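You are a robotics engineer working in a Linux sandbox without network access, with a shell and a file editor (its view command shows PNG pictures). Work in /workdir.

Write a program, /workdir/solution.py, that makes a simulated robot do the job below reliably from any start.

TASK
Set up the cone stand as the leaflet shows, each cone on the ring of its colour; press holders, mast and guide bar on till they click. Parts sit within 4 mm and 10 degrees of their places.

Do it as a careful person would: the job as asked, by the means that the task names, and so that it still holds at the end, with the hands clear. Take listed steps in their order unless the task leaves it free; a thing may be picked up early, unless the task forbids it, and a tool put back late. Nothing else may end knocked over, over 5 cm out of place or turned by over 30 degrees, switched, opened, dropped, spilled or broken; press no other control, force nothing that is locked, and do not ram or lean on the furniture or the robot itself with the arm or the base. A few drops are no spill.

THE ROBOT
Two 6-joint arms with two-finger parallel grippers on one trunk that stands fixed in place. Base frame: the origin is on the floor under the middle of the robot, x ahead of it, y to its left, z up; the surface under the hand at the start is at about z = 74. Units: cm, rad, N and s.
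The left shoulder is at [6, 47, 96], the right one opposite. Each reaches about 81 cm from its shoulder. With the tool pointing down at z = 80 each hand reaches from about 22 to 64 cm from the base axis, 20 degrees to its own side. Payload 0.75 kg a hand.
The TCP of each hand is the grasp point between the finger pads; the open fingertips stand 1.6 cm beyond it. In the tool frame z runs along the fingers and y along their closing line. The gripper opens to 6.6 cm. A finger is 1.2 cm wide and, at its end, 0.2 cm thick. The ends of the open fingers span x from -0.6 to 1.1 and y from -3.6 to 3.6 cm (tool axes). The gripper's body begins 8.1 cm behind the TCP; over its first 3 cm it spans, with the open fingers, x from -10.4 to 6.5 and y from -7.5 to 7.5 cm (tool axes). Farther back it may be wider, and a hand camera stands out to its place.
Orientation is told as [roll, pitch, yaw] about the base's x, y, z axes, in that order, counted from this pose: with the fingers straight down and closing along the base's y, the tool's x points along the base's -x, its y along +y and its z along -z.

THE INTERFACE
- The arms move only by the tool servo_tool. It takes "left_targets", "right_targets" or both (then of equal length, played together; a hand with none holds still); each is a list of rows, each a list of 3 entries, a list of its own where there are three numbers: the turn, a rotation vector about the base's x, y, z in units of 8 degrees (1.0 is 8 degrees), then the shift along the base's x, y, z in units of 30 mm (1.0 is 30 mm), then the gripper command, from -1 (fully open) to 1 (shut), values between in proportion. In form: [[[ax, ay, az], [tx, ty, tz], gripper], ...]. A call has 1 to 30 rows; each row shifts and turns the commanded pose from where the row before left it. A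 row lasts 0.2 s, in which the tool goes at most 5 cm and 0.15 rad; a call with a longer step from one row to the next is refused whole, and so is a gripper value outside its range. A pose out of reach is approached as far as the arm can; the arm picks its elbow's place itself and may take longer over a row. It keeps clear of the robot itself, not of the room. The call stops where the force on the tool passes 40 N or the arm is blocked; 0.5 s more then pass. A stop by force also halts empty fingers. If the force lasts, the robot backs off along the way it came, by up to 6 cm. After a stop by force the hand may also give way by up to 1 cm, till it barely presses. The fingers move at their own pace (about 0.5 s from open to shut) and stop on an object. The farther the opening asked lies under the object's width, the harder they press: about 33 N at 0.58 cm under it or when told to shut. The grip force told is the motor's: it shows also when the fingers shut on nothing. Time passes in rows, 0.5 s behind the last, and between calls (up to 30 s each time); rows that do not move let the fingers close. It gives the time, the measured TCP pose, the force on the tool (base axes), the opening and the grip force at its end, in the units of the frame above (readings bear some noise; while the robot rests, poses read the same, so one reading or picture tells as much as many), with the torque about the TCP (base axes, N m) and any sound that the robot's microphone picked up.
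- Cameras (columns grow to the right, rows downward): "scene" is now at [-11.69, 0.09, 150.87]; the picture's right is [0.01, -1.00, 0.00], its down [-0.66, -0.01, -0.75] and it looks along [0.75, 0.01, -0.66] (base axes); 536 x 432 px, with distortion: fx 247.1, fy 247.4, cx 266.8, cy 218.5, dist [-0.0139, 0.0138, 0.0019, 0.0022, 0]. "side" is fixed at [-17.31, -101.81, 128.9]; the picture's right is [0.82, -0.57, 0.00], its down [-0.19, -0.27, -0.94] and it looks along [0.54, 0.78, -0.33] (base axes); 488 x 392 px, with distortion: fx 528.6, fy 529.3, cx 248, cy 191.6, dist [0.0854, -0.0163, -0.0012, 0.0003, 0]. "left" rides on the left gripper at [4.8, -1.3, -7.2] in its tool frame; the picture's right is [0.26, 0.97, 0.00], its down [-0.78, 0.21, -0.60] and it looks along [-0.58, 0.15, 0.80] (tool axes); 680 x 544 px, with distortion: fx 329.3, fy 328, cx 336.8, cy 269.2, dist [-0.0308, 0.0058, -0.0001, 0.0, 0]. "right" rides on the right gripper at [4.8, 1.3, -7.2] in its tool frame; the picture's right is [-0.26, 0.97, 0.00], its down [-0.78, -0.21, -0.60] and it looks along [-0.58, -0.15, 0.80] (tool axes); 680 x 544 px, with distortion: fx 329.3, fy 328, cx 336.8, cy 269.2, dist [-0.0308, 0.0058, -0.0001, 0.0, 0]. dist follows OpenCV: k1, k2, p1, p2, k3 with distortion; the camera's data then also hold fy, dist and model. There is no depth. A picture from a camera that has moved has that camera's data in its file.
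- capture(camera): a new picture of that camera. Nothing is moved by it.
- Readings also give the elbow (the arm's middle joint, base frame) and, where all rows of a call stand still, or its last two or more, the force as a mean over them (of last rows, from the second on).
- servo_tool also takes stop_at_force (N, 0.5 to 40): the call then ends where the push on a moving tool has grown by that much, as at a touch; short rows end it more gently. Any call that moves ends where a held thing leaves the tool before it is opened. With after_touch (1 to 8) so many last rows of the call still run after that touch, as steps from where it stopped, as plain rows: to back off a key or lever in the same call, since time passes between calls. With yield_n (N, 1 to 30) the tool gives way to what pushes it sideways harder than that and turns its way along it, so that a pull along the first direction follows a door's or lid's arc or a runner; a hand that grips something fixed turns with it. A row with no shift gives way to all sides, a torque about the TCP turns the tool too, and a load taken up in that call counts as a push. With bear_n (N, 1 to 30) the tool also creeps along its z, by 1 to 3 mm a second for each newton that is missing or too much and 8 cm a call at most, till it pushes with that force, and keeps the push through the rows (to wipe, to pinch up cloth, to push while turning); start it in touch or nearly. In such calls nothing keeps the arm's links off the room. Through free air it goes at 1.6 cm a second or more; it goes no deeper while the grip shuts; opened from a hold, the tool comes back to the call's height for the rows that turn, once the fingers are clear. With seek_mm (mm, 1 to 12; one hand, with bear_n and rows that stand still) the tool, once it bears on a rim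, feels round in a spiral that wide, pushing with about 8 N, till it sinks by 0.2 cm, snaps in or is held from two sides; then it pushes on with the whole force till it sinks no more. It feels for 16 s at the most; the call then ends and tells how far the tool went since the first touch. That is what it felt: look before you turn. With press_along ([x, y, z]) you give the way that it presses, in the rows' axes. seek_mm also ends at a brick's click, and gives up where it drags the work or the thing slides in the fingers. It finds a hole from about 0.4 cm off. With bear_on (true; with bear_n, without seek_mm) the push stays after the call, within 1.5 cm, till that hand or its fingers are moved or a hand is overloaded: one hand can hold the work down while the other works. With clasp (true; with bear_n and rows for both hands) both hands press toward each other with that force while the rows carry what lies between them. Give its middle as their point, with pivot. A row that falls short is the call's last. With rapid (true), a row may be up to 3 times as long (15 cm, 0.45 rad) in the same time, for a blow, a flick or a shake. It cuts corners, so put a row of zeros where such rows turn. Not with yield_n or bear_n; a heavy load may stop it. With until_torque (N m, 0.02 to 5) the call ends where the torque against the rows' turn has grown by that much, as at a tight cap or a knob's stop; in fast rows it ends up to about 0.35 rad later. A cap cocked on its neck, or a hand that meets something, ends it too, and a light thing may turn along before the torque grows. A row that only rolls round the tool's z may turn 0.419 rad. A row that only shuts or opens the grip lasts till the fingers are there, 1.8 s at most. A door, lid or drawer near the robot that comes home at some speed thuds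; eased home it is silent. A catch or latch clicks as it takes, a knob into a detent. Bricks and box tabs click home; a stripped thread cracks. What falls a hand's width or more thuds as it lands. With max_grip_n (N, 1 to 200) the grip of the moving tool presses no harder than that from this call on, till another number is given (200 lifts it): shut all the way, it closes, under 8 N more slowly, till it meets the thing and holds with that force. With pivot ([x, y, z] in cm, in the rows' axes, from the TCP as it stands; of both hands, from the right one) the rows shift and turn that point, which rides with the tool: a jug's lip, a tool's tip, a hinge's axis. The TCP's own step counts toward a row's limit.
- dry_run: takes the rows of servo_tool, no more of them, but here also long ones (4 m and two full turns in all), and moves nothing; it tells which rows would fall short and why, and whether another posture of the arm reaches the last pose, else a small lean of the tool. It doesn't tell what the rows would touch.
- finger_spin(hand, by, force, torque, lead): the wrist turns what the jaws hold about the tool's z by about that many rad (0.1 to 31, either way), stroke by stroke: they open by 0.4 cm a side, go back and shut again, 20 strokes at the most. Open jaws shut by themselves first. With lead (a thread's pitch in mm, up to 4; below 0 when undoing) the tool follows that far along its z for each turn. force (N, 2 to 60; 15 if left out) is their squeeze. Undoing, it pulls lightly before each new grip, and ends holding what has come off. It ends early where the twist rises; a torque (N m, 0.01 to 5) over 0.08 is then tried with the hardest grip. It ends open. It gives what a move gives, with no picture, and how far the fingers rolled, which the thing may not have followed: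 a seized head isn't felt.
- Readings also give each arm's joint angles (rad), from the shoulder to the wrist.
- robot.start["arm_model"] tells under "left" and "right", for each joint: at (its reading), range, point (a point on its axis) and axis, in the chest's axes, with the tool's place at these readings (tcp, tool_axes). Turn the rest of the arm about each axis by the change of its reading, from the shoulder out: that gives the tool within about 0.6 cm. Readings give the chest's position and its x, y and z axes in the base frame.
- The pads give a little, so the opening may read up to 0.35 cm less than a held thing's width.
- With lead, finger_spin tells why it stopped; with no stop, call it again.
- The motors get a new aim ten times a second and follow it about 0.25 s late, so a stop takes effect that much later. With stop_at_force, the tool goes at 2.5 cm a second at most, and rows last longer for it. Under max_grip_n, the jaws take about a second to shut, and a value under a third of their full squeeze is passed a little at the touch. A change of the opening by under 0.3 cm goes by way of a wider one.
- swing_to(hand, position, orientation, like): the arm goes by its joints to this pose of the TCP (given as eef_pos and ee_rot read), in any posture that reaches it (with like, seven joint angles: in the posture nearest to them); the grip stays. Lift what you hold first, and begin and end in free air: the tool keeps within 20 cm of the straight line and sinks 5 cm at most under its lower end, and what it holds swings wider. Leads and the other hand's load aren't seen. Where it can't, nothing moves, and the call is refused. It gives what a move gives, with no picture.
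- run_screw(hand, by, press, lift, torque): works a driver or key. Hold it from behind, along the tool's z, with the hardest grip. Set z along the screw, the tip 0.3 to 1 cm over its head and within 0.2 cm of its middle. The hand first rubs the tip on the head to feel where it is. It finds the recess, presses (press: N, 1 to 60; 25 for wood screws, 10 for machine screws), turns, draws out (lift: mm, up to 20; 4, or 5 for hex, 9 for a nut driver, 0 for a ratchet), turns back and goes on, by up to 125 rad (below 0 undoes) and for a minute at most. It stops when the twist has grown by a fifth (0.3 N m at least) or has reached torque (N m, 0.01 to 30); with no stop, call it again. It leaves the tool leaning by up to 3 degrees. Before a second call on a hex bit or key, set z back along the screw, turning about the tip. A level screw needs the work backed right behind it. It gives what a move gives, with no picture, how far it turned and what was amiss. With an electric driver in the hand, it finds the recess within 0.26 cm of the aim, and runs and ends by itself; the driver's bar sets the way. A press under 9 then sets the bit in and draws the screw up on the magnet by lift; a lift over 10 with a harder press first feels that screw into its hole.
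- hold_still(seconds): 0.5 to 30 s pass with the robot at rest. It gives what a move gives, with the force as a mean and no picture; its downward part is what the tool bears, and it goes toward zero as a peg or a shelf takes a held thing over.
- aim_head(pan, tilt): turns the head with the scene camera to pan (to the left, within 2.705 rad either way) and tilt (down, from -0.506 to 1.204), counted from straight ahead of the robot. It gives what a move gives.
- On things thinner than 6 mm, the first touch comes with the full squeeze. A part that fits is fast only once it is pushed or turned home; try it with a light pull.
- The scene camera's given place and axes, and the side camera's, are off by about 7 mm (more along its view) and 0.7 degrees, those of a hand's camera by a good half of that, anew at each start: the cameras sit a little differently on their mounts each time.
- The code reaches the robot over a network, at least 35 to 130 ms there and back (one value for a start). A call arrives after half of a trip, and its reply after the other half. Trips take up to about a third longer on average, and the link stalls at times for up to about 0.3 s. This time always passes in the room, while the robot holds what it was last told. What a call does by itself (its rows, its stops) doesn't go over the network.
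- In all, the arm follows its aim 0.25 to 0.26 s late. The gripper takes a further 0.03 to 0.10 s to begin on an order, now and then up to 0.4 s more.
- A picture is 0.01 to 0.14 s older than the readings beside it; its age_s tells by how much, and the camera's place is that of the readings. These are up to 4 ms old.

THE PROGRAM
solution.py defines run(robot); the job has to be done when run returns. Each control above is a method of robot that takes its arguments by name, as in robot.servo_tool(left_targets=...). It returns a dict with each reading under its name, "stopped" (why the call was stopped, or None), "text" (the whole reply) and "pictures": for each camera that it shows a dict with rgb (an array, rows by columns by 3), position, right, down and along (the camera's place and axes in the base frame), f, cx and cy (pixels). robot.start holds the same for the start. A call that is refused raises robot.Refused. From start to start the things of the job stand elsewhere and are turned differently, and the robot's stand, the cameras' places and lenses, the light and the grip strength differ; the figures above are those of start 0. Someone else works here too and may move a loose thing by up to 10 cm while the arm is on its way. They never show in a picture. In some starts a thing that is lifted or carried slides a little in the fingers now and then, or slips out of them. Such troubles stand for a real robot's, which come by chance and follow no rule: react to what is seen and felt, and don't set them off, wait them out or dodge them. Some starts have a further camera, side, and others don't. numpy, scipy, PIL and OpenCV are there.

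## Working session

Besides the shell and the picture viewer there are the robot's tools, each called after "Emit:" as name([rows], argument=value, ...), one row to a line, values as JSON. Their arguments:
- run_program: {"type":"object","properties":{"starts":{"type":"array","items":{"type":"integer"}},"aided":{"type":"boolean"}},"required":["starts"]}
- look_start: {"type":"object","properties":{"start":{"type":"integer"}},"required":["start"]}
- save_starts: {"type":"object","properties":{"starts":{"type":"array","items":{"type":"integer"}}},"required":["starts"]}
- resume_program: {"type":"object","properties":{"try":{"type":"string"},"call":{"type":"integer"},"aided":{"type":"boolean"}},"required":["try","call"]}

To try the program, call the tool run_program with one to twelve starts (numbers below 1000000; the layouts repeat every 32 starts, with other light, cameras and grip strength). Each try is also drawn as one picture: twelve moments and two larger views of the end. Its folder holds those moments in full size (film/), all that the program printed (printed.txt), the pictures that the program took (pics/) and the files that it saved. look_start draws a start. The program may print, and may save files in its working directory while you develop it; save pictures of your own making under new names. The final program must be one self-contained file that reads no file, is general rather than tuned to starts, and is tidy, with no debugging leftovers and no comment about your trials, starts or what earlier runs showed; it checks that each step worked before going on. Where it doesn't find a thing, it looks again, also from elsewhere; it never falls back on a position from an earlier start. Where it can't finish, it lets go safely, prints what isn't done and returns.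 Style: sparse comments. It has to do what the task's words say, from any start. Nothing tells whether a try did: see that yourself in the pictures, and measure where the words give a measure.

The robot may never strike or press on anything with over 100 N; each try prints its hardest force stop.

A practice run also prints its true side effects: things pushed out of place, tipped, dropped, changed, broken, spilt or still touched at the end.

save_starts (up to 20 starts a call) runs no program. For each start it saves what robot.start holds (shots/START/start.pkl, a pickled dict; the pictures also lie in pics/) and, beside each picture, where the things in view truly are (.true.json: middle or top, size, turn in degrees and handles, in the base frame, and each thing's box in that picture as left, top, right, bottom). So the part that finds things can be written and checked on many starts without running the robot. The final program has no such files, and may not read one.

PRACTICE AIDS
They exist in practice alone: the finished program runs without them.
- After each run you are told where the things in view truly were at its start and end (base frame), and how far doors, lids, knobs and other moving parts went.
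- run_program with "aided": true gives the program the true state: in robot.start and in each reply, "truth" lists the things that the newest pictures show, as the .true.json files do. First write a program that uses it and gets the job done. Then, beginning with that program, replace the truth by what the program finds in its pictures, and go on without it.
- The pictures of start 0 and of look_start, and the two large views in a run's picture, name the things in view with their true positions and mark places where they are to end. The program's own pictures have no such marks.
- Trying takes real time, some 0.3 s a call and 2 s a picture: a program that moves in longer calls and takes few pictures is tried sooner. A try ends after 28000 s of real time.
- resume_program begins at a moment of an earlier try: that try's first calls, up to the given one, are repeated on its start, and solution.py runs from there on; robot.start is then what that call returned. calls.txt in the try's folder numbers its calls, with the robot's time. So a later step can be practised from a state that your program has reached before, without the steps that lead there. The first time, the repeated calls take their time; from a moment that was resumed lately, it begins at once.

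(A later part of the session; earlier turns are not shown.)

```bash
cd /workdir && sed -n '84,100p;143,171p' runs/030_start10/trace.txt | cut -c1-200; echo ....; sed -n '443,466p;509,546p' runs/030_start10/trace.txt | cut -c1-220; cat lv.py | head -30 | cut -c1-200
```

```text
[91 t234 r335] insert left a holder
    DROP a holder [47.6   3.26 86.5 ]
Trouble: a holder slipped out of the hand
[95 t246 r349] search 
  look 26 scene
  look 27 left base True 0.04 0.0 gre+0.96 blu+0.84 mas+0.98 0.6s
  look 28 left base True 0.09 0.1 gre+0.81 blu+0.99 mas+0.98 gui+0.72 4.1s
  look 29 left base True 0.02 0.1 hol+0.88 gre+0.97 blu+0.93 mas+0.87 gui+0.88 0.7s
  look 30 left base None 0.0 0.0 hol+0.87 gre+0.78 gui+0.83 0.4s
  look 31 left base True 0.14 0.3 gre+0.79 blu+0.95 0.5s
  look 32 left base True 0.04 0.1 hol+0.75 gre+0.77 blu+0.84 gui+0.76 0.7s
  look 33 left base True 0.06 0.1 gre+0.54 blu+0.91 0.5s
  look 34 right base True 0.04 0.1 hol-0.38 yel+0.94 red+0.83 gui+0.93 0.4s
  look 35 right base True 0.01 0.1 hol-0.40 yel+0.86 red+0.97 mas+1.00 gui+0.73 1.1s
  look 36 right base None 0.0 0.0 yel+0.95 0.2s
  look 37 right base True 0.03 0.1 hol+0.52 red+0.91 0.4s
Trouble: a holder wasn't found
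[199 t551 r738] search 
  look 74 scene
  look 75 left base True 0.03 0.1 gre+0.97 blu+0.84 mas+0.97 0.3s
  look 76 left base True 0.02 0.0 gre+0.79 blu+0.99 mas+0.97 gui+0.71 1.8s
  look 77 left base True 0.03 0.0 hol+0.85 gre+1.00 blu+0.92 mas+0.92 gui+0.88 0.7s
  look 78 left base None 0.0 0.0 hol+0.81 gre+0.75 gui+0.82 2.0s
  look 79 left base True 0.02 0.1 gre+0.80 blu+0.95 0.6s
  look 80 left base True 0.04 0.1 hol+1.00 gre+0.97 mas+0.76 gui+0.94 0.6s
  look 81 left base True 0.02 0.0 gre+0.65 blu+1.00 0.4s
      new hol true [42.6, 12.4, 77.2] tilt 103/104 err [-0.17  0.19 -0.01]
    choose_grip a holder: 5.41 right pinch [0.  0.  2.2] z [ 0.65 -0.17 -0.74] toolz [-0.12  0.29 -0.95]
[217 t606 r800] take right a holder
  look 82 right base None 0.0 0.0 hol-0.45 yel+0.62 red+0.85 1.0s
        hol true [53.1, -35.7, 77.2] tilt 103/26 err [-0.14 -0.41  0.68] base [48.0, -9.5] -90.0 err [-0.08  0.14]
[220 t614 r808] search 
  look 83 scene
  look 84 right base True 0.04 0.1 yel+1.00 red+0.93 0.3s
  look 85 right base None 0.0 0.0 yel+0.86 red+0.97 0.4s
  look 86 right base None 0.0 0.0 yel+0.95 red+0.89 0.2s
      new hol true [53.1, -35.7, 77.2] tilt 103/104 err [-0.05  0.14 -0.06]
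    choose_grip a holder: 5.32 right pinch [-0.   0.   2.2] z [ 0.    0.42 -0.91] toolz [-0.02  0.42 -0.91]
[230 t641 r839] take right a holder
  look 87 right base None 0.0 0.0 hol+0.73 hol+0.88 gre+1.00 blu+0.72 0.8s
        hol true [28.4, 9.7, 77.4] tilt 0/0 err [-0.07  0.11 -0.08] base [48.0, -9.5] -90.0 err [-0.08  0.14]
    slide right: F [-0.8, -2.9, -0.1] gap 5.8
    slide right: F [0.0, -0.7, -0.2] gap 5.8
    slide right: F [0.5, 3.7, -0.7] gap 3.48
  look 88 right base None 0.0 0.0 hol+0.82 hol+0.83 gre+0.96 blu+0.61 0.4s
        hol true [28.5, 9.7, 81.8] tilt 3/3 err [-0.1   0.07 -0.05] base [48.0, -9.5] -90.0 err [-0.08  0.14]
....
[513 t1355 r1644] insert right the mast
    DROP the mast [46.22 -9.66 93.36]
  look 153 right base None 0.0 0.0 mas+0.78 0.3s
        mas true [47.2, -9.4, 91.0] tilt 4/4 err [-0.03  0.23  3.38] base [48.0, -9.5] -90.0 err [-0.19  0.13]
  look 154 left base False 0.0 0.0 mas+0.89 gui+0.72 3.7s
        mas true [47.2, -9.4, 91.1] tilt 4/5 err [-0.01  0.42  3.18] base [48.0, -9.5] -90.0 err [-0.19  0.13]
  look 155 left base True 0.16 0.3 mas+0.77 2.7s
        mas true [47.2, -9.3, 91.2] tilt 4/11 err [0.03 0.09 0.89] base [48.0, -9.5] -90.0 err [-0.2   0.14]
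    slide right: F [0.6, 0.8, -1.4] gap 0.96 off [-1.43  0.5   2.89] true [46.6, -9.1, 92.2] tilt 2/3 err [0.42 0.25 0.98] base [48.0, -9.5] -90.0 err [-0.2   0.14]
  look 156 left base True 0.02 0.1 mas+0.88 0.9s
        mas true [46.6, -9.1, 92.2] tilt 2/2 err [ 0.19  0.05 -0.02] base [48.0, -9.5] -90.0 err [-0.2   0.13]
    lower right the mast: F [0.3, 0.4, -1.9] gap 0.84 off [ 1.1  -0.17  1.36] true [46.9, -8.9, 91.6] tilt 18/12 err [-0.47 -0.01 -0.2 ] base [48.0, -9.5] -90.0 err [-0.2   0.13]
  look 157 left base True 0.01 0.0 mas+0.89 1.9s
        mas true [46.9, -8.9, 91.6] tilt 18/19 err [-0.02  0.1  -0.08] base [48.0, -9.5] -90.0 err [-0.17  0.13]
    slide right: F [-0.5, 0.3, -0.6] gap 0.84 off [3.95 0.37 4.06] true [47.2, -8.8, 93.5] tilt 21/21 err [ 0.02  0.06 -0.  ] base [48.0, -9.5] -90.0 err [-0.17  0.13]
  look 158 right base None 0.0 0.0 mas+0.97 0.1s
        mas true [47.2, -8.8, 93.5] tilt 21/21 err [-0.15  0.07 -0.02] base [48.0, -9.5] -90.0 err [-0.17  0.13]
  look 159 left base True 0.06 0.0 mas+0.97 gui+0.97 0.8s
        mas true [47.3, -8.8, 93.6] tilt 21/21 err [-0.12  0.16  0.01] base [48.0, -9.5] -90.0 err [-0.17  0.14]
  look 160 left base True 0.0 0.0 mas+0.98 gui+0.91 0.8s
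        mas true [47.3, -8.8, 93.6] tilt 21/21 err [-0.07  0.15 -0.01] base [48.0, -9.5] -90.0 err [-0.17  0.14]
Trouble: the mast has turned in the hand
  look 161 right base None 0.0 0.0 mas+0.95 0.1s
        mas true [47.3, -8.8, 93.7] tilt 21/21 err [-0.24  0.16 -0.14] base [48.0, -9.5] -90.0 err [-0.17  0.14]
[588 t1523 r1902] insert right the guide bar
  look 174 right base True 0.02 0.1 gui+0.85 0.2s
        gui true [48.1, -9.4, 105.9] tilt 4/1 err [-0.22  0.11 -0.01] base [48.0, -9.5] -90.0 err [-0.26  0.19]
  look 175 left base True 0.05 0.1 gui+0.88 1.4s
        gui true [48.0, -9.5, 105.9] tilt 4/5 err [-0.4   0.31  0.05] base [48.0, -9.5] -90.0 err [-0.2   0.16]
        seated mas True [np.float64(0.92)] true [48.0, -9.5, 90.3] tilt 0/0 err [-0.19  0.15 -0.06] base [48.0, -9.5] -90.0 err [-0.2   0.16]
  look 176 left base True 0.04 0.1 gui+0.88 1.0s
        gui true [48.0, -9.5, 105.9] tilt 4/8 err [-0.12  0.14  0.04] base [48.0, -9.5] -90.0 err [-0.2   0.18]
        seated mas True [np.float64(0.92)] true [48.0, -9.5, 90.3] tilt 0/0 err [-0.16  0.12 -0.06] base [48.0, -9.5] -90.0 err [-0.2   0.18]
    slide right: F [4.0, 2.4, 1.9] gap 1.51 off [-0.17  0.04  2.11] true [47.8, -9.4, 104.8] tilt 4/0 err [-0.15  0.1   0.06] base [48.0, -9.5] -90.0 err [-0.2   0.18]
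  look 177 left base True 0.02 0.1 gui+0.85 1.3s
        gui true [47.8, -9.4, 104.8] tilt 4/0 err [-0.14  0.06  0.  ] base [48.0, -9.5] -90.0 err [-0.2   0.19]
        seated mas True [np.float64(0.94)] true [48.0, -9.5, 90.3] tilt 0/0 err [-0.16  0.11 -0.07] base [48.0, -9.5] -90.0 err [-0.2   0.19]
    push 4: F [-6.1, -3.7, -0.7] moved [ 0.02  0.03 -0.64]
    lower right the guide bar: F [-6.1, -3.7, -0.7] gap 1.51 off [ 0.08 -0.04  0.02] true [48.0, -9.5, 102.8] tilt 6/2 err [-0.08  0.12 -0.03] base [48.0, -9.5] -90.0 err [-0.2   0.19]
  look 178 left base True 0.01 0.0 gui+0.86 1.2s
        gui true [48.0, -9.5, 102.8] tilt 6/2 err [-0.07  0.07 -0.01] base [48.0, -9.5] -90.0 err [-0.23  0.18]
        seated mas True [np.float64(0.91)] true [48.0, -9.5, 90.3] tilt 0/0 err [-0.19  0.06 -0.07] base [48.0, -9.5] -90.0 err [-0.23  0.18]
    >> heard snap stopped None
    slide right: F [-3.9, -1.9, -9.3] gap 1.51 off [ 0.09 -0.06  0.01] true [48.0, -9.5, 102.8] tilt 4/1 err [-0.13  0.04 -0.04] base [48.0, -9.5] -90.0 err [-0.23  0.18]
    press right the guide bar left: F [-3.9, -1.9, -9.3] gap 1.51 off [ 0.09 -0.06  0.01] true [48.0, -9.5, 102.8] tilt 4/1 err [-0.13  0.04 -0.04] base [48.0, -9.5] -90.0 err [-0.23  0.18]
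Trouble: the right arm can't reach
[606 t1566 r1969] review 
  look 179 scene
[611 t1584 r1983] inspect the yellow cone
  look 180 left base True 0.0 0.0 yel+0.75 0.5s
        yel true [47.9, 2.5, 83.1] tilt 0/1 err [-0.15  0.08  0.01] base [48.0, -9.5] -90.0 err [-0.19  0.14]
[613 t1590 r1990] inspect the green cone
  look 181 right base True 0.07 0.0 gre+0.79 0.4s
        gre true [48.0, -4.8, 83.2] tilt 0/0 err [-0.21  0.17 -0.01] base [48.0, -9.5] -90.0 err [-0.21  0.16]
[617 t1606 r2003] inspect the red cone
  look 182 right base True 0.05 0.1 red+0.78 0.3s
        red true [48.0, -14.2, 83.1] tilt 0/0 err [-0.19  0.2   0.  ] base [48.0, -9.5] -90.0 err [-0.19  0.17]
[619 t1610 r2008] inspect the blue cone
  look 183 right base True 0.04 0.1 blu+0.83 0.4s
        blu true [47.9, -21.5, 83.2] tilt 0/0 err [-0.12  0.21 -0.02] base [48.0, -9.5] -90.0 err [-0.19  0.18]
[623 t1621 r2018] finish 
The cone stand is set up.
from dev import *
L=log(sys.argv[1]); idx=[int(i) for i in sys.argv[2].split(',')]; z=float(sys.argv[3]) if len(sys.argv)>3 else .9
ims=[]
for i in idx:
    l=L[i]
    if 'before' in l: l['parts']=[T if T is not None else b[0] for T,b in zip(l['parts'],l['before'])]
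    ims.append(logshow(l,z))
mont(ims,'v/a.png',min(len(ims),3 if z<1 else 2),labels=idx)
```

```bash
cd /workdir && cat src/g_find.py
```

```text
# ---------------------------------------------------------------- finding things anywhere in a picture

BOARD_COLOUR = np.array([175, 140, 106])
LACKS = {"yellow": (-0.15, -0.05, 1), "green": (1, 0.5, 0.92), "red": (0.15, 0.93, 1), "blue": (1, 0.58, 0.08)}


def grown(mask, pixels):
    return cv2.dilate(mask, cv2.getStructuringElement(cv2.MORPH_ELLIPSE, (2 * int(pixels) + 1,) * 2))


def likeness_at(view, look, X):
    uv = view.project(X)
    return sample(view.likeness(look), uv) * view.open_at(uv)


def guess_base(view):
    """The pose in which the base's four colour rings, each with white round it, best match the picture."""
    step = 0.4
    xs, ys = np.arange(24, 82, step), np.arange(-45, 45, step)
    grid = np.stack([*np.meshgrid(xs, ys, indexing="ij"), np.full((len(xs), len(ys)), BASE_Z)], -1)
    plan, radius = np.log(sample(view.rgb, view.project(grid)) + 6), np.hypot(*np.mgrid[-11:12, -11:12]) * step

    def mean(image, inner, outer):
        band = ((radius > inner) & (radius < outer)).astype(np.float32)
        return cv2.filter2D(image, -1, band / band.sum())

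    lack = mean(plan, 3.7, 4.4) - mean(plan, 2.4, 3.1)
    white = mean(likeness_at(view, "white", grid), 3.7, 4.4) * soft(np.linalg.norm(lack, axis=-1), 0.02, 0.15)
    rings = {colour: white * soft(unit(lack) @ unit(np.array(LACKS[colour])), 0.85, 0.97) for colour in COLOURS}
    best = 1.1, None
    for yaw in np.arange(-180, 180, 2) * DEG:
        total = sum(np.roll(rings[colour], np.round([y * np.sin(yaw) / step, -y * np.cos(yaw) / step]).astype(int), (0, 1))
                    for colour, y in PIN_Y.items())
        total = cv2.GaussianBlur(total, (0, 0), 1.5)
        if total.max() > best[0]:
            best = total.max(), pose(grid.reshape(-1, 3)[total.argmax()], about(2, yaw))
    return best[1]


def colour_gain(view, board):
    """Gains that give the bare board its usual colour in this camera."""
    uv = view.project(apply(board, block(np.arange(-13, 14.0), np.r_[-29:-16, 17:30], [0])))
    uv = uv[view.open_at(uv)]
    if len(uv) < 100:
        return view.gain
    colours = sample(view.rgb, uv[None])[0]
    colours = colours[np.abs(np.log(colours + 6) - np.median(np.log(colours + 6), 0)).max(1) < 0.2]
    return view.gain * BOARD_COLOUR / np.median(colours, 0) if len(colours) > 60 else view.gain


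def find_board(view, base):
    """The board that the base stands on."""
    T = base @ pose([-5.5, 0, BOARD_Z - BASE_Z])
    fit = fit_model(view, BOARD, T, spread((2, 2, 0.05), (0.1, 0.1, 3)), [(BASE_BODY, base)], (12, 8, 5, 3, 2))
    return fit.T if fit.support > 0.6 and np.linalg.norm(between(T, fit.T)[:3]) > 2 else T


def find_leaflet(view, board):
    """The leaflet's pose, by its white face against the table."""
    x, y, yaw = (a.ravel() for a in np.meshgrid(np.arange(12, 45, 1.5), np.arange(-30, 31, 1.5), np.arange(-40, 41, 5) * DEG))
    T = board @ pose(np.c_[x, y, np.full(len(x), TABLE_Z - BOARD_Z)], about(2, yaw) @ about(1, LEAFLET_LEAN))
    rim = lambda d: np.r_[block([0], np.linspace(-18, 18, 7), (d, 29.7 - d)), block([0], both(21 - d), (4, 11, 18, 25))]
    inside, outside = (likeness_at(view, "white", apply(T, rim(d))).mean(1) for d in (1, -2))
    best = np.argmax(inside - outside)
    if inside[best] - outside[best] < 0.2:
        raise Trouble("the leaflet wasn't found")
    return fit_model(view, LEAFLET, T[best], spread((2, 2, 0.1), (0.3, 1, 5)), (), (6, 4, 2)).T


def filled(view, pieces, T, others):
    """How much of a model's visible face has its look."""
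    X, _, K = outline(view, pieces, T, others)
    shares = []
    for k in np.unique(K):
        look = pieces[k].look
        if look in COLOURS + ("dark",):
            inner = apply(T, 0.6 * X[K == k] + 0.4 * pieces[k].points.mean(0))
            inner = inner[in_sight(view, inner, [([p for p in pieces if p.look != look], T), *others])]
            shares += list(sample(view.likeness(look), view.project(inner)[None])[0]) if len(inner) else []
    return np.mean(shares) if len(shares) > 8 else 0.5


def hub_shown(view, T, others):
    """How much of the outline of the bar's hub meets an edge; it tells which side is up."""
    X, N, K = outline(view, BAR, T, others)
    if np.sum(K == 0) < 25:
        return np.nan
    offset, quality = find_edges(view, BAR, K, view.project(apply(T, X)), N, 2)
    return np.mean(((quality > 0.15) & (np.abs(offset) < 1.2))[K == 0])


def lengthwise(view, pieces, T, others, axis, within=1.5):
    """How well a slender part's outline meets the edges, and the share of its ends and marks that do."""
    X, N, K = outline(view, pieces, T, others)
    if len(X) < 10:
        return 0, np.nan
    uv = view.project(apply(T, X))
    offset, quality = find_edges(view, pieces, K, uv, N, int(within) + 1)
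    met = (quality > 0.15) & (np.abs(offset) < within + np.array([p.shiny for p in pieces])[K])
    across = np.abs((unit(view.project(apply(T, X + axis)) - uv) * N).sum(1)) > 0.6
    marks = across | np.array([np.ptp(p.points @ axis) < 3.5 for p in pieces])[K]
    return (met - 0.5) @ (1 + 2 * marks), met[marks].mean() if marks.sum() >= 12 else np.nan


def likely_slides(view, pieces, T, others, axis):
    """The few places along its own length at which a slender part is most likely to be."""
    slides = np.arange(-8, 8.1, 0.25)
    worth, chosen = np.array([lengthwise(view, pieces, T @ pose(d * axis), others, axis, 4)[0] for d in slides]), []
    for d in slides[np.argsort(-worth)]:
        if len(chosen) < 3 and all(abs(d - other) > 1.1 for other in chosen):
            chosen.append(d)
    return [T @ pose(d * axis) for d in chosen]


def foot_shown(view, T, others):
    """Above 0 if the mast's dark foot shows at the end where T has it, below 0 if it must be at the other."""
    votes = 0
    for sign, S in ((1, T), (-1, T @ END_FOR_END)):
        X = apply(S, np.r_[1.4:3.1:0.4, 5:7.1:0.5][:, None] * EZ)
        if view.depth(X).min() > 3 and in_sight(view, X, others).all():
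            end, tube = np.median(sample(view.likeness("level"), view.project(X).reshape(2, -1, 2)), 1)
            votes += sign * np.clip(tube - end - 0.35, -0.4, 0.4)
    return votes


def foot_turn(view, T, others):
    """How far the mast is turned about its own axis from T. Its oblong foot shows that only aslant from the collar."""
    if not 0.45 < unit(apply(inv(T), view.eye))[2] < 0.9:
        return 0
    foot, turns, scores = MAST[:2], np.arange(0, 180, 6) * DEG, []
    for S in T @ pose(R=about(2, turns)):
        cov = moved_cov(np.linalg.inv(spread(0.25, (1, 1, 2), S[:3, :3])), -FOOT_LENGTH * S[:3, 2])
        S = fit_model(view, foot, S, np.linalg.inv(cov), others, (7, 4, 2)).T
        X, N, K = outline(view, foot, S, others, 2.0)
        if np.sum(K == 0) < 24 or np.sum(K == 1) < 10:
            return 0
        offset, quality = find_edges(view, foot, K, view.project(apply(S, X)), N, 3)
        scores.append(np.mean(((quality > 0.15) * np.exp(-(offset - np.median(offset[K == 1])) ** 2 / 1.3))[K == 0]))
    scores = np.array(scores) - 0.08 * (np.abs(np.sin(turns)) > 0.4)
    return np.angle(np.exp((scores - scores.max()) / 0.025 + 2j * turns).sum()) / 2 if scores.max() > 0.68 else 0


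def marked(view, pieces, T):
    """From -1 to 1: whether the holes that face the camera show."""
    shown = []
    for piece in pieces:
        if piece.look == "darker":
            middle = piece.points.mean(0)
            inner, outer = (view.project(apply(T, middle + k * (piece.points - middle))) for k in (0.5, 1.25 + 0.3 / np.ptp(piece.points[:, 0])))
            if unit(view.eye - apply(T, middle)) @ T[:3, :3] @ piece.facing > 0.3 and view.open_at(outer).all():
                inner, outer = (sample(view.likeness("level"), uv[None]).mean() for uv in (inner, outer))
                shown.append(2 * soft(outer - inner, 0.05, 0.3) - 1)
    return np.mean(shown) if shown else 0.0


def resting(room, part, R, eye, sight):
    """The pose with this turn in which the part has its middle on a line of sight and lies on the ground."""
    P, height = (np.concatenate([p.points for p in part.pieces]) - part.kind.middle) @ R.T, BOARD_Z + 2
    for _ in range(3):
        middle = eye + sight * (height - eye[2]) / min(sight[2], -1e-3)
        height = (room.ground(middle + P) - P[:, 2]).max()
    middle = eye + sight * (height - eye[2]) / min(sight[2], -1e-3)
    return pose(middle - R @ part.kind.middle, R)


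def match_shape(view, room, part, evidence, spot):
    """The poses, with their likings, in which a part that rests near a spot best covers the evidence."""
    kind = part.kind
    body = [p for p in part.pieces if p.facing is None and p.look != "grey"]
    small, cut = view.patch(spot, 1.05 * kind.length + 1, min(45 / kind.length + 1.5, 7))
    evidence = cut(evidence)
    placed = lambda R, pixel: resting(room, part, R, view.eye, small.rays(pixel)[0])

    def match(R, liking, pixel):
        shape = cv2.erode(small.paint(small.blank(), body, placed(R, pixel)), np.ones((2, 2)))
        u, v, w, h = cv2.boundingRect(shape)
        if not w:
            return -np.inf, 0, R, liking, pixel
        sums = cv2.matchTemplate(evidence, shape[v:v + h, u:u + w].astype(np.float32), cv2.TM_CCORR)
        _, most, _, at = cv2.minMaxLoc(sums)
        return most * liking, most / shape.sum(), R, liking, pixel + np.array(at) - [u, v]

    score, chosen = lambda trial: trial[0], []
    for trial in sorted((match(R, liking, small.project(spot)) for R, liking in kind.rests), key=score, reverse=True):
        if len(chosen) < 5 and all(kind.differ(trial[2], other[2]) > 0.24 for other in chosen):
            chosen.append(trial)
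    if not kind.round:
        places = lambda R, pixel: small.project(apply(placed(R, pixel), kind.shell[3:17:2, :3]))
        chosen = [max((match(R, liking, place) for place in places(R, pixel)), key=score) for _, _, R, liking, pixel in chosen]
    chosen = [max((match(about(2, a * DEG) @ R, liking, pixel) for a in (-3.5, -1.7, 0, 1.7, 3.5)), key=score)
              for _, _, R, liking, pixel in chosen]
    most = max(map(score, chosen))
    return [(placed(R, pixel), liking) for covered, share, R, liking, pixel in chosen if covered > 0.7 * most and share > 0.25]


def find_part(view, room, part, others, unseen, count=1):
    """Fits of a part wherever it lies in the picture, best first. unseen masks what tells nothing."""
    kind, found = part.kind, []
    evidence = (view.likeness(part.look) * 1.7 - 0.7) * (unseen == 0)
    scale = view.K[0, 0] / (view.eye[2] - BOARD_Z)
    peaks = cv2.GaussianBlur(evidence, (0, 0), kind.width * scale / 4)
    for _ in range(count + 3):
        _, most, _, at = cv2.minMaxLoc(peaks)
        if most < 0.25 or sum(fit.support > 0.65 for fit in found) >= count:
            break
        fits = []
        for T, liking in match_shape(view, room, part, evidence, view.at_height(at, BOARD_Z + kind.width / 2)[0]):
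            cov = moved_cov(np.linalg.inv(spread((1, 1, 0.4 if kind.round else 1), 7)), -T[:3, :3] @ kind.middle)
            fit = fit_model(view, part.pieces, T, np.linalg.inv(cov), others, (np.clip(scale, 4, 14), 5, 3, 2, 2))
            if fit.count > 12 and fit.support > 0.45 and filled(view, part.pieces, fit.T, others) > 0.45:
                liking *= 0.5 if kind is MAST_KIND and foot_shown(view, fit.T, others) < 0 else 1
                fits.append(((fit.support + 0.1 * marked(view, part.pieces, fit.T)) * liking * fit.count ** 0.3, fit))
        cv2.circle(peaks, at, int(max(kind.width, 5) * scale * 0.6), 0, -1)
        if fits:
            found.append(max(fits, key=lambda pair: pair[0])[1])
            taken = grown(view.paint(view.blank(), part.pieces, found[-1].T), 0.5 * scale + 1) > 0
            peaks[taken], evidence[taken] = 0, np.minimum(evidence[taken], 0)
    return sorted(found, key=lambda fit: -fit.support * fit.count ** 0.3)


def find_clues(view, unseen):
    """Points on the table round each patch that is unlike wood, the largest patch first."""
    odd = cv2.morphologyEx(((view.likeness("odd") > 0.5) & (unseen == 0)).astype(np.uint8), cv2.MORPH_CLOSE, np.ones((3, 3)))
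    _, labels, stats, _ = cv2.connectedComponentsWithStats(odd)
    clues = []
    for k in 1 + np.argsort(-stats[1:, cv2.CC_STAT_AREA]):
        pixels = np.argwhere(labels == k)[:, ::-1]
        if len(pixels) >= 14:
            clues.append(view.at_height(pixels[np.random.default_rng(0).permutation(len(pixels))[:24]], BOARD_Z + 2))
    return clues
```

```bash
cd /workdir && python3 lv.py 030_start10 26,27,28,29,31,81 0.9 2>&1 | tail -3
```

```text
(no output)
```

View /workdir/v/a.png

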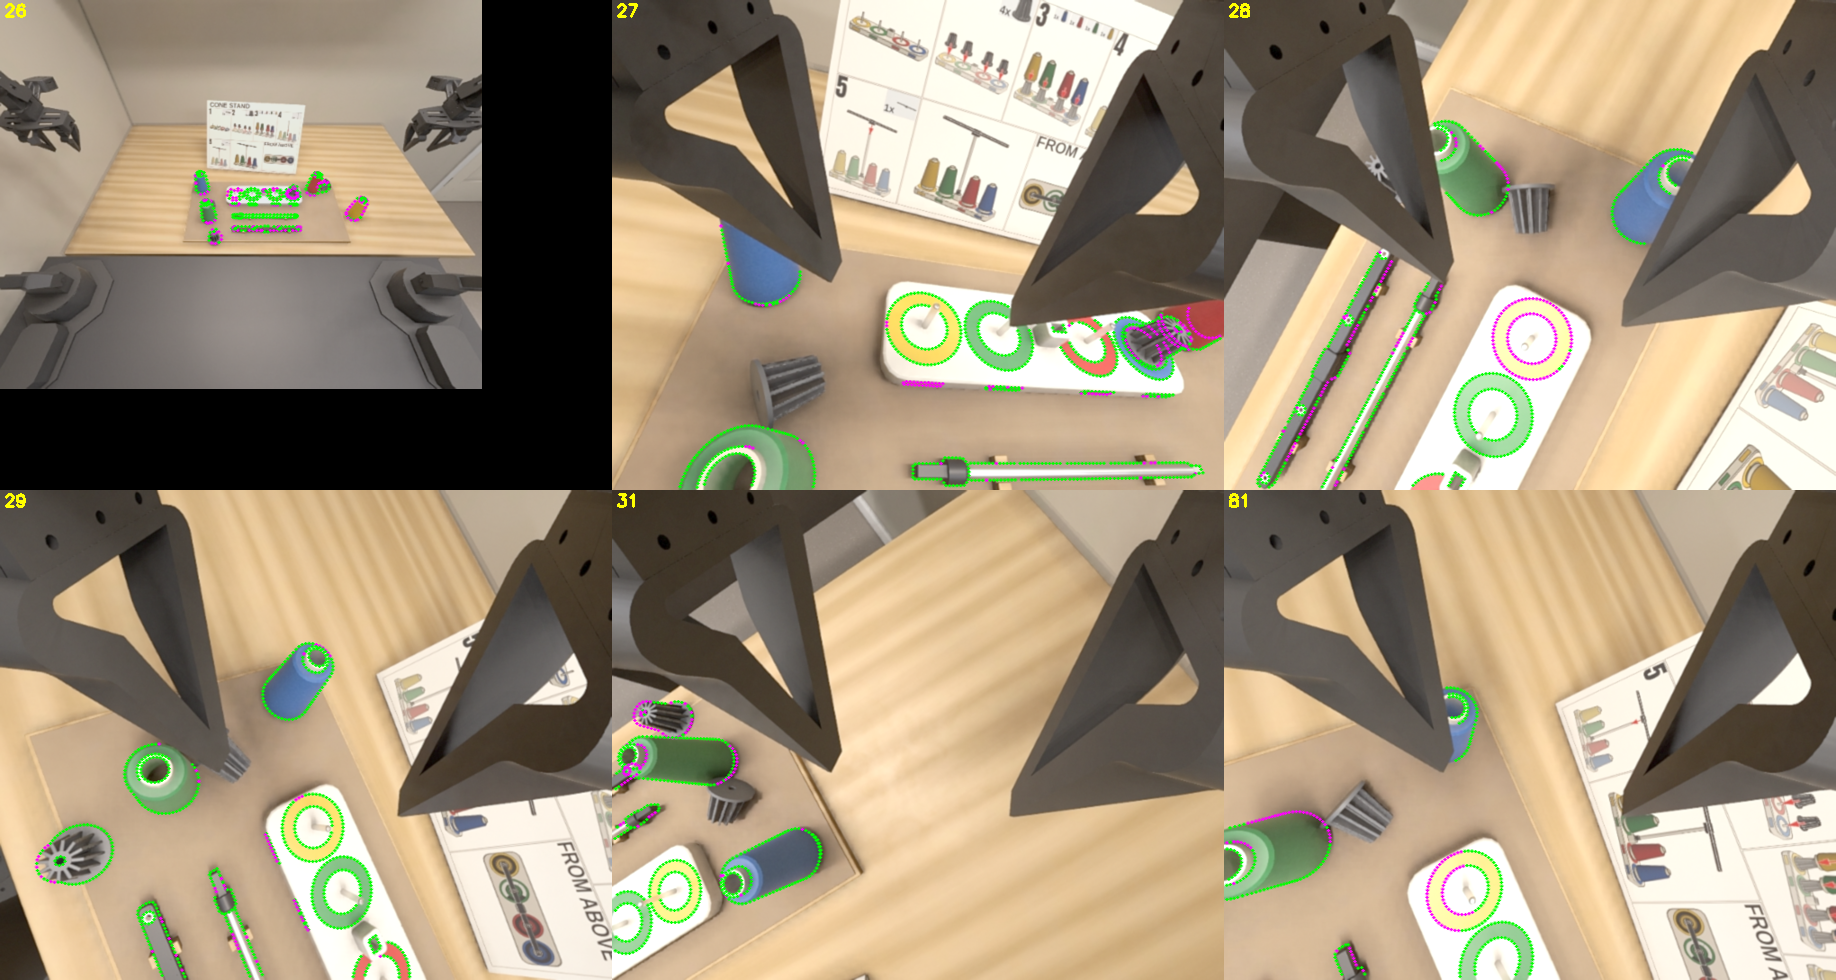

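```bash
cd /workdir && cat rep.py | cut -c1-260; cat dev.py | cut -c1-220 | head -50; cat src/c_parts.py
```

```text
# replays logged looks
from fake import *
def rig_at(L,i,n=0,prev=True):
    l=L[i]; j=Job(Fake(n)); s=L[i-1] if prev else l
    j.errors.x=s['x'].copy(); j.errors.cov=s['cov'].copy(); j.room.board=l['board']; j.room.leaflet=l['leaflet']; j.base_touched=True
    for a,(q,gap,T,m) in zip(j.arms,l['arms']): a.q=q; a.gap=gap; a.mount=m
    arm=getattr(j,l['cam']); 
    if prev and np.abs(arm.q-s['arms'][arm.side>0][0]).max()>.12: j.errors.moved_far(arm)
    for p,T in zip(j.parts,l['parts']):
        if T is None: continue
        loc=inv(l['B'])@T; p.put(T); p.blur(.2,2)
        if p.kind.round and abs(loc[0,3])<.3 and abs(loc[2,3])<.5 and min(abs(loc[1,3]-y) for y in PIN_Y.values())<.3 and loc[2,2]>.9999: p.bearer=j.errors; p.local=loc; p.fitted=True
    v=logview(l); v.T=arm.tool()@arm.mount
    return j,arm,v
import pickle, json, glob, sys, time
from mont import mont
for f in sorted(glob.glob('/workdir/src/*.py')): exec(compile(open(f).read(),f,'exec'))
np.set_printoptions(precision=2,suppress=True,linewidth=170)
def things(s):
    T={}
    for c in ['scene','left','right','side']:
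        for t in json.load(open(f'/workdir/shots/{s}/pics/000_{c}.true.json'))['things']: T[(t['name'],tuple(t['centre']))]=t
    return list(T.values())
def start(s): return pickle.load(open(f'/workdir/shots/{s}/start.pkl','rb'))
def rdT(rd,h): return pose(rd[h+'_eef_pos'],Rotation.from_euler('xyz',rd[h+'_ee_rot']).as_matrix()@np.diag([-1.,1,-1]))
def show(view,models,z=1,box=None,gain=.7,others=(),flip=True):
    im=(255*(view.rgb[...,::-1].clip(0,255)/255.)**gain).astype(np.uint8)
    if box is not None and len(box)==3:
        c=view.project(np.array(box[0],float)); w,h=box[1:]; x0=int(np.clip(c[0]-w/2,0,view.width-w)); y0=int(np.clip(c[1]-h/2,0,view.height-h)); box=(x0,y0,x0+w,y0+h)
    x0,y0,x1,y1=box or (0,0,view.width,view.height)
    im=cv2.resize(im[y0:y1,x0:x1],None,fx=z,fy=z,interpolation=cv2.INTER_CUBIC)
    for pieces,T in models:
        X,N,K=outline(view,pieces,T,others)
        if not len(X): continue
        uv=view.project(apply(T,X)); off,q=find_edges(view,pieces,K,uv,N,2)
        for u,o,qq in zip(uv,off,q):
            cv2.circle(im,tuple(np.round(((u-[x0,y0]+.5)*z-.5)*16).astype(int)),16,(0,255,0) if qq>.15 and abs(o)<1.2 else (255,0,255),-1,cv2.LINE_AA,4)
    return cv2.rotate(im,cv2.ROTATE_180) if flip else im
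def logview(l):
    v=View(l['pic'],l.get('gain',1.))
    if l['tool'] is None: v.T=l['T']; return v
    v.T=inv(l['tool'])@l['T']; v.paint(v.blocked,finger_model(l['gap'])[1],np.eye(4)); v.blocked=cv2.dilate(v.blocked,np.ones((7,7))); v.T=l['T']; return v
MODELS=[HOLDER]*4+[cone_model(c) for c in COLOURS]+[MAST,BAR]
def logshow(l,z=1,box=None,gain=.65):
    return show(logview(l),[(BASE,l['B'])]+[(m,T) for m,T in zip(MODELS,l['parts']) if T is not None],z,box,gain,flip=l['tool'] is not None)
def log(run):
    L=pickle.load(open(sorted(glob.glob(f'/workdir/runs/{run}*/log.pkl'),key=len)[0],'rb'))
    for l in L:
        if 'pic' in l and l['pic']['rgb'].ndim<3: l['pic']['rgb']=cv2.imdecode(l['pic']['rgb'],1)
    return L


# ---------------------------------------------------------------- parts and the ways to grip them

PINCH, FINGERTIP = np.array([[0.29, 0, 0.7], [0.29, 0, 1.6]])


class Kind:
    """A kind of part. Grips are tool poses in the part's frame, turns its symmetries, rests the ways it may lie."""

    def __init__(self, solids, shell, middle, width, length, turns, entry, openings, rests, pinches, clicks=True, leeway=0.25):
        self.solids, self.shell, self.middle = solids, shell, np.array(middle, float)
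        self.width, self.length, self.entry, self.clicks, self.leeway = width, length, entry, clicks, leeway
        self.turns, self.round = pose(R=about(2, np.arange(turns) * 2 * np.pi / turns)), turns > 2
        self.wide, self.narrow = openings
        self.rests = [(about(2, heading * DEG) @ about(1, tilt * DEG) @ about(2, roll * DEG), liking)
                      for headings, tilt, roll, liking in rests for heading in headings]
        points, ways, closings, likings = (np.array(a * 2, float) for a in map(list, zip(*pinches)))
        closings[len(pinches):] *= -1
        likings[len(pinches):] -= 0.5 * self.round
        R = np.stack([np.cross(closings, ways), closings, ways], -1)
        self.grips, self.likings = pose(points - R @ PINCH, R), likings
        self.firm, self.steady = self.is_firm(self.grips), self.is_steady(self.grips)

    def is_firm(self, grip):
        """Whether the pads, and not just the tips, are on the part."""
        return np.min([s.distance(grip[..., :3, 3] + grip[..., :3, :3] @ PINCH) for s in self.solids], 0) < self.leeway

    def is_steady(self, grip):
        """Whether a firm grip is also so near the axis that the part won't swing when it is pressed on."""
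        return self.is_firm(grip) & (np.linalg.norm(grip[..., :2, 3] + grip[..., :2, :3] @ PINCH, axis=-1) < 4.3)

    def differ(self, A, B):
        """The angle between two turns of the part, its symmetries aside."""
        if self.round:
            return angle(A[:, 2], B[:, 2])
        return min(np.linalg.norm(turn_of(A @ T[:3, :3] @ B.T)) for T in self.turns)


def round_pinch(height, slant, liking, heading=0, short=0.0):
    """A pinch on the axis, or so far short of it; slant (degrees) is the fingers' angle from straight down it."""
    R = about(2, heading * DEG)
    return height * EZ - short * R @ EX, R @ about(1, -slant * DEG) @ -EZ, R @ EY, liking


def mast_pinches():
    return [round_pinch(z, slant, -((z - 11) / 8) ** 2 - ((slant - 65) / 60) ** 2 - 3 * short, heading, short)
            for z in (9, 11.5, 14, 16.5, 19) for heading in range(0, 180, 15)
            for slants, short in (((35, 45, 55, 65, 75, 90, 110), 0), ((55, 70, 90), 0.5)) for slant in slants]


def bar_pinches():
    pinches = [([0, 0, 2.1], -EZ, EX, -3)]
    for y in (0, 2.6, -2.6, 3.4, -3.4, 6.4, -6.4, 10.2, -10.2):
        for slant in range(-70, 71, 10):
            way, liking = about(0, slant * DEG) @ -EZ, -0.3 * abs(y) - abs(slant) / 200
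            pinches += [([0, y, 1.25 if y else 1.1], way, EX, liking), ([0, y, 1.25 if y else 0.45], -way, EX, liking - 1)]
            if slant % 20 == 0:
                across = about(2, slant * DEG) @ EX
                pinches.append(([0, y, 1.25], across, EZ, liking - 2) if y else ([-0.3, 0, 0.85], across, EZ, liking - 1.5))
    return pinches


HOLDER_KIND = Kind(
    solids=[frustum(2.4, 2.4, 0, 0.28), frustum(1.93, 1.45, 0.28, 4.2)],
    shell=balls(np.r_[ring(2, 0.3, n=10), ring(1.3, 2.2, n=6), ring(1.1, 3.8, n=6)], 0.45),
    middle=[0, 0, 1.9], width=3.6, length=5.5, turns=24, entry=PIN_HEIGHT, openings=(5.8, 5.0),
    rests=[([0], 0, 0, 1), (range(0, 360, 45), 15, 0, 0.96), (range(0, 360, 30), 29, 0, 0.96),
           (range(0, 360, 20), 103.5, 0, 0.88), ([0], 180, 0, 0.85)],
    pinches=[round_pinch(2.2, slant, -((slant - 33) / 35) ** 2)
             for slant in (0, 15, 25, 35, 42, 49, 56, 65, 90, 115, 140, 170)])

CONE_KIND = Kind(
    solids=[frustum(2.35, 2.35, 0, 0.8), frustum(2.82, 1.92, 0.8, 9.9), frustum(1.15, 1.05, 9.9, 10.6)],
    shell=balls(np.concatenate([ring(2.2 - 0.1 * z, z, n=9) for z in (0.6, 3, 5.5, 8, 10)]), 0.65),
    middle=[0, 0, 4.9], width=4.8, length=11, turns=24, entry=3.9, openings=(6.6, 6.2), clicks=False,
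    rests=[([0], 0, 0, 1), (range(0, 360, 45), 16, 0, 0.92), (range(0, 360, 10), 95.7, 0, 0.98)],
    pinches=[round_pinch(z, slant, -((z - 6.3) / 3.5) ** 2 - ((slant - 50) / 70) ** 2)
             for z in (3.5, 5, 6.5, 8.3) for slant in (0, 20, 35, 45, 55, 65, 75, 85, 100, 112, 122, 131, 140)])

MAST_KIND = Kind(
    solids=[frustum(0.8, 0.8, 0, 3.7), frustum(0.5, 0.5, 3.7, MAST_LENGTH)],
    shell=balls(np.linspace(0.5, MAST_LENGTH - 0.5, 20)[:, None] * EZ, 0.7),
    middle=[0, 0, MAST_LENGTH / 2], width=1.2, length=MAST_LENGTH, turns=2, entry=FOOT_LENGTH, openings=(3.4, 3.0),
    rests=[(range(0, 360, 4), 90, 90, 1)], pinches=mast_pinches(), leeway=0.6)

BAR_KIND = Kind(
    solids=[Solid(both(0.8), both(1.5), (0, 1.65)), Solid(both(0.65), both(13), (0.85, 1.65))],
    shell=np.r_[balls(np.linspace(-12.5, 12.5, 20)[:, None] * EY + 1.2 * EZ, 0.6), balls(block([0], both(0.8), [0.6]), 0.8)],
    middle=[0, 0, 1.2], width=1.4, length=26, turns=2, entry=TIP_LENGTH, openings=(3.6, 3.4),
    rests=[(range(0, 180, 5), 0, 0, 1), (range(0, 180, 5), 180, 0, 0.97), (range(0, 360, 5), 90, 0, 0.9)],
    pinches=bar_pinches())


class Part:
    """A thing to be fitted. Its pose is kept in the frame of what bears it: a hand, the base or the room."""

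    def __init__(self, name, kind, pieces, look):
        self.name, self.kind, self.pieces, self.look = name, kind, pieces, look
        self.bearer = self.local = self.cov = self.seat = self.viewer = self.hint = None
        self.fitted, self.mishaps = False, 0

    @property
    def known(self):
        return self.local is not None

    @property
    def T(self):
        return self.local if self.bearer is None else self.bearer.frame() @ self.local

    @property
    def middle(self):
        return apply(self.T, self.kind.middle)

    @property
    def loose(self):
        return self.known and self.bearer is None

    def put(self, T, bearer=None):
        self.bearer, self.local = bearer, T if bearer is None else inv(bearer.frame()) @ T

    def blur(self, shift, twist):
        """Adds doubt (cm, degrees) about the middle; cov is that of the origin, in the part's own axes."""
        more = moved_cov(np.linalg.inv(spread(shift, twist)), -self.kind.middle)
        self.cov = more if self.cov is None else self.cov + more

    def suspect(self, T):
        """Notes the place under that pose as one to look at while the part is missing."""
        self.hint = apply(T, self.kind.shell[:, :3]) * [1, 1, 0] + (BOARD_Z + 1) * EZ

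    def forget(self):
        if self.known:
            self.suspect(self.T)
        self.bearer = self.local = self.cov = None
        self.fitted = False
```

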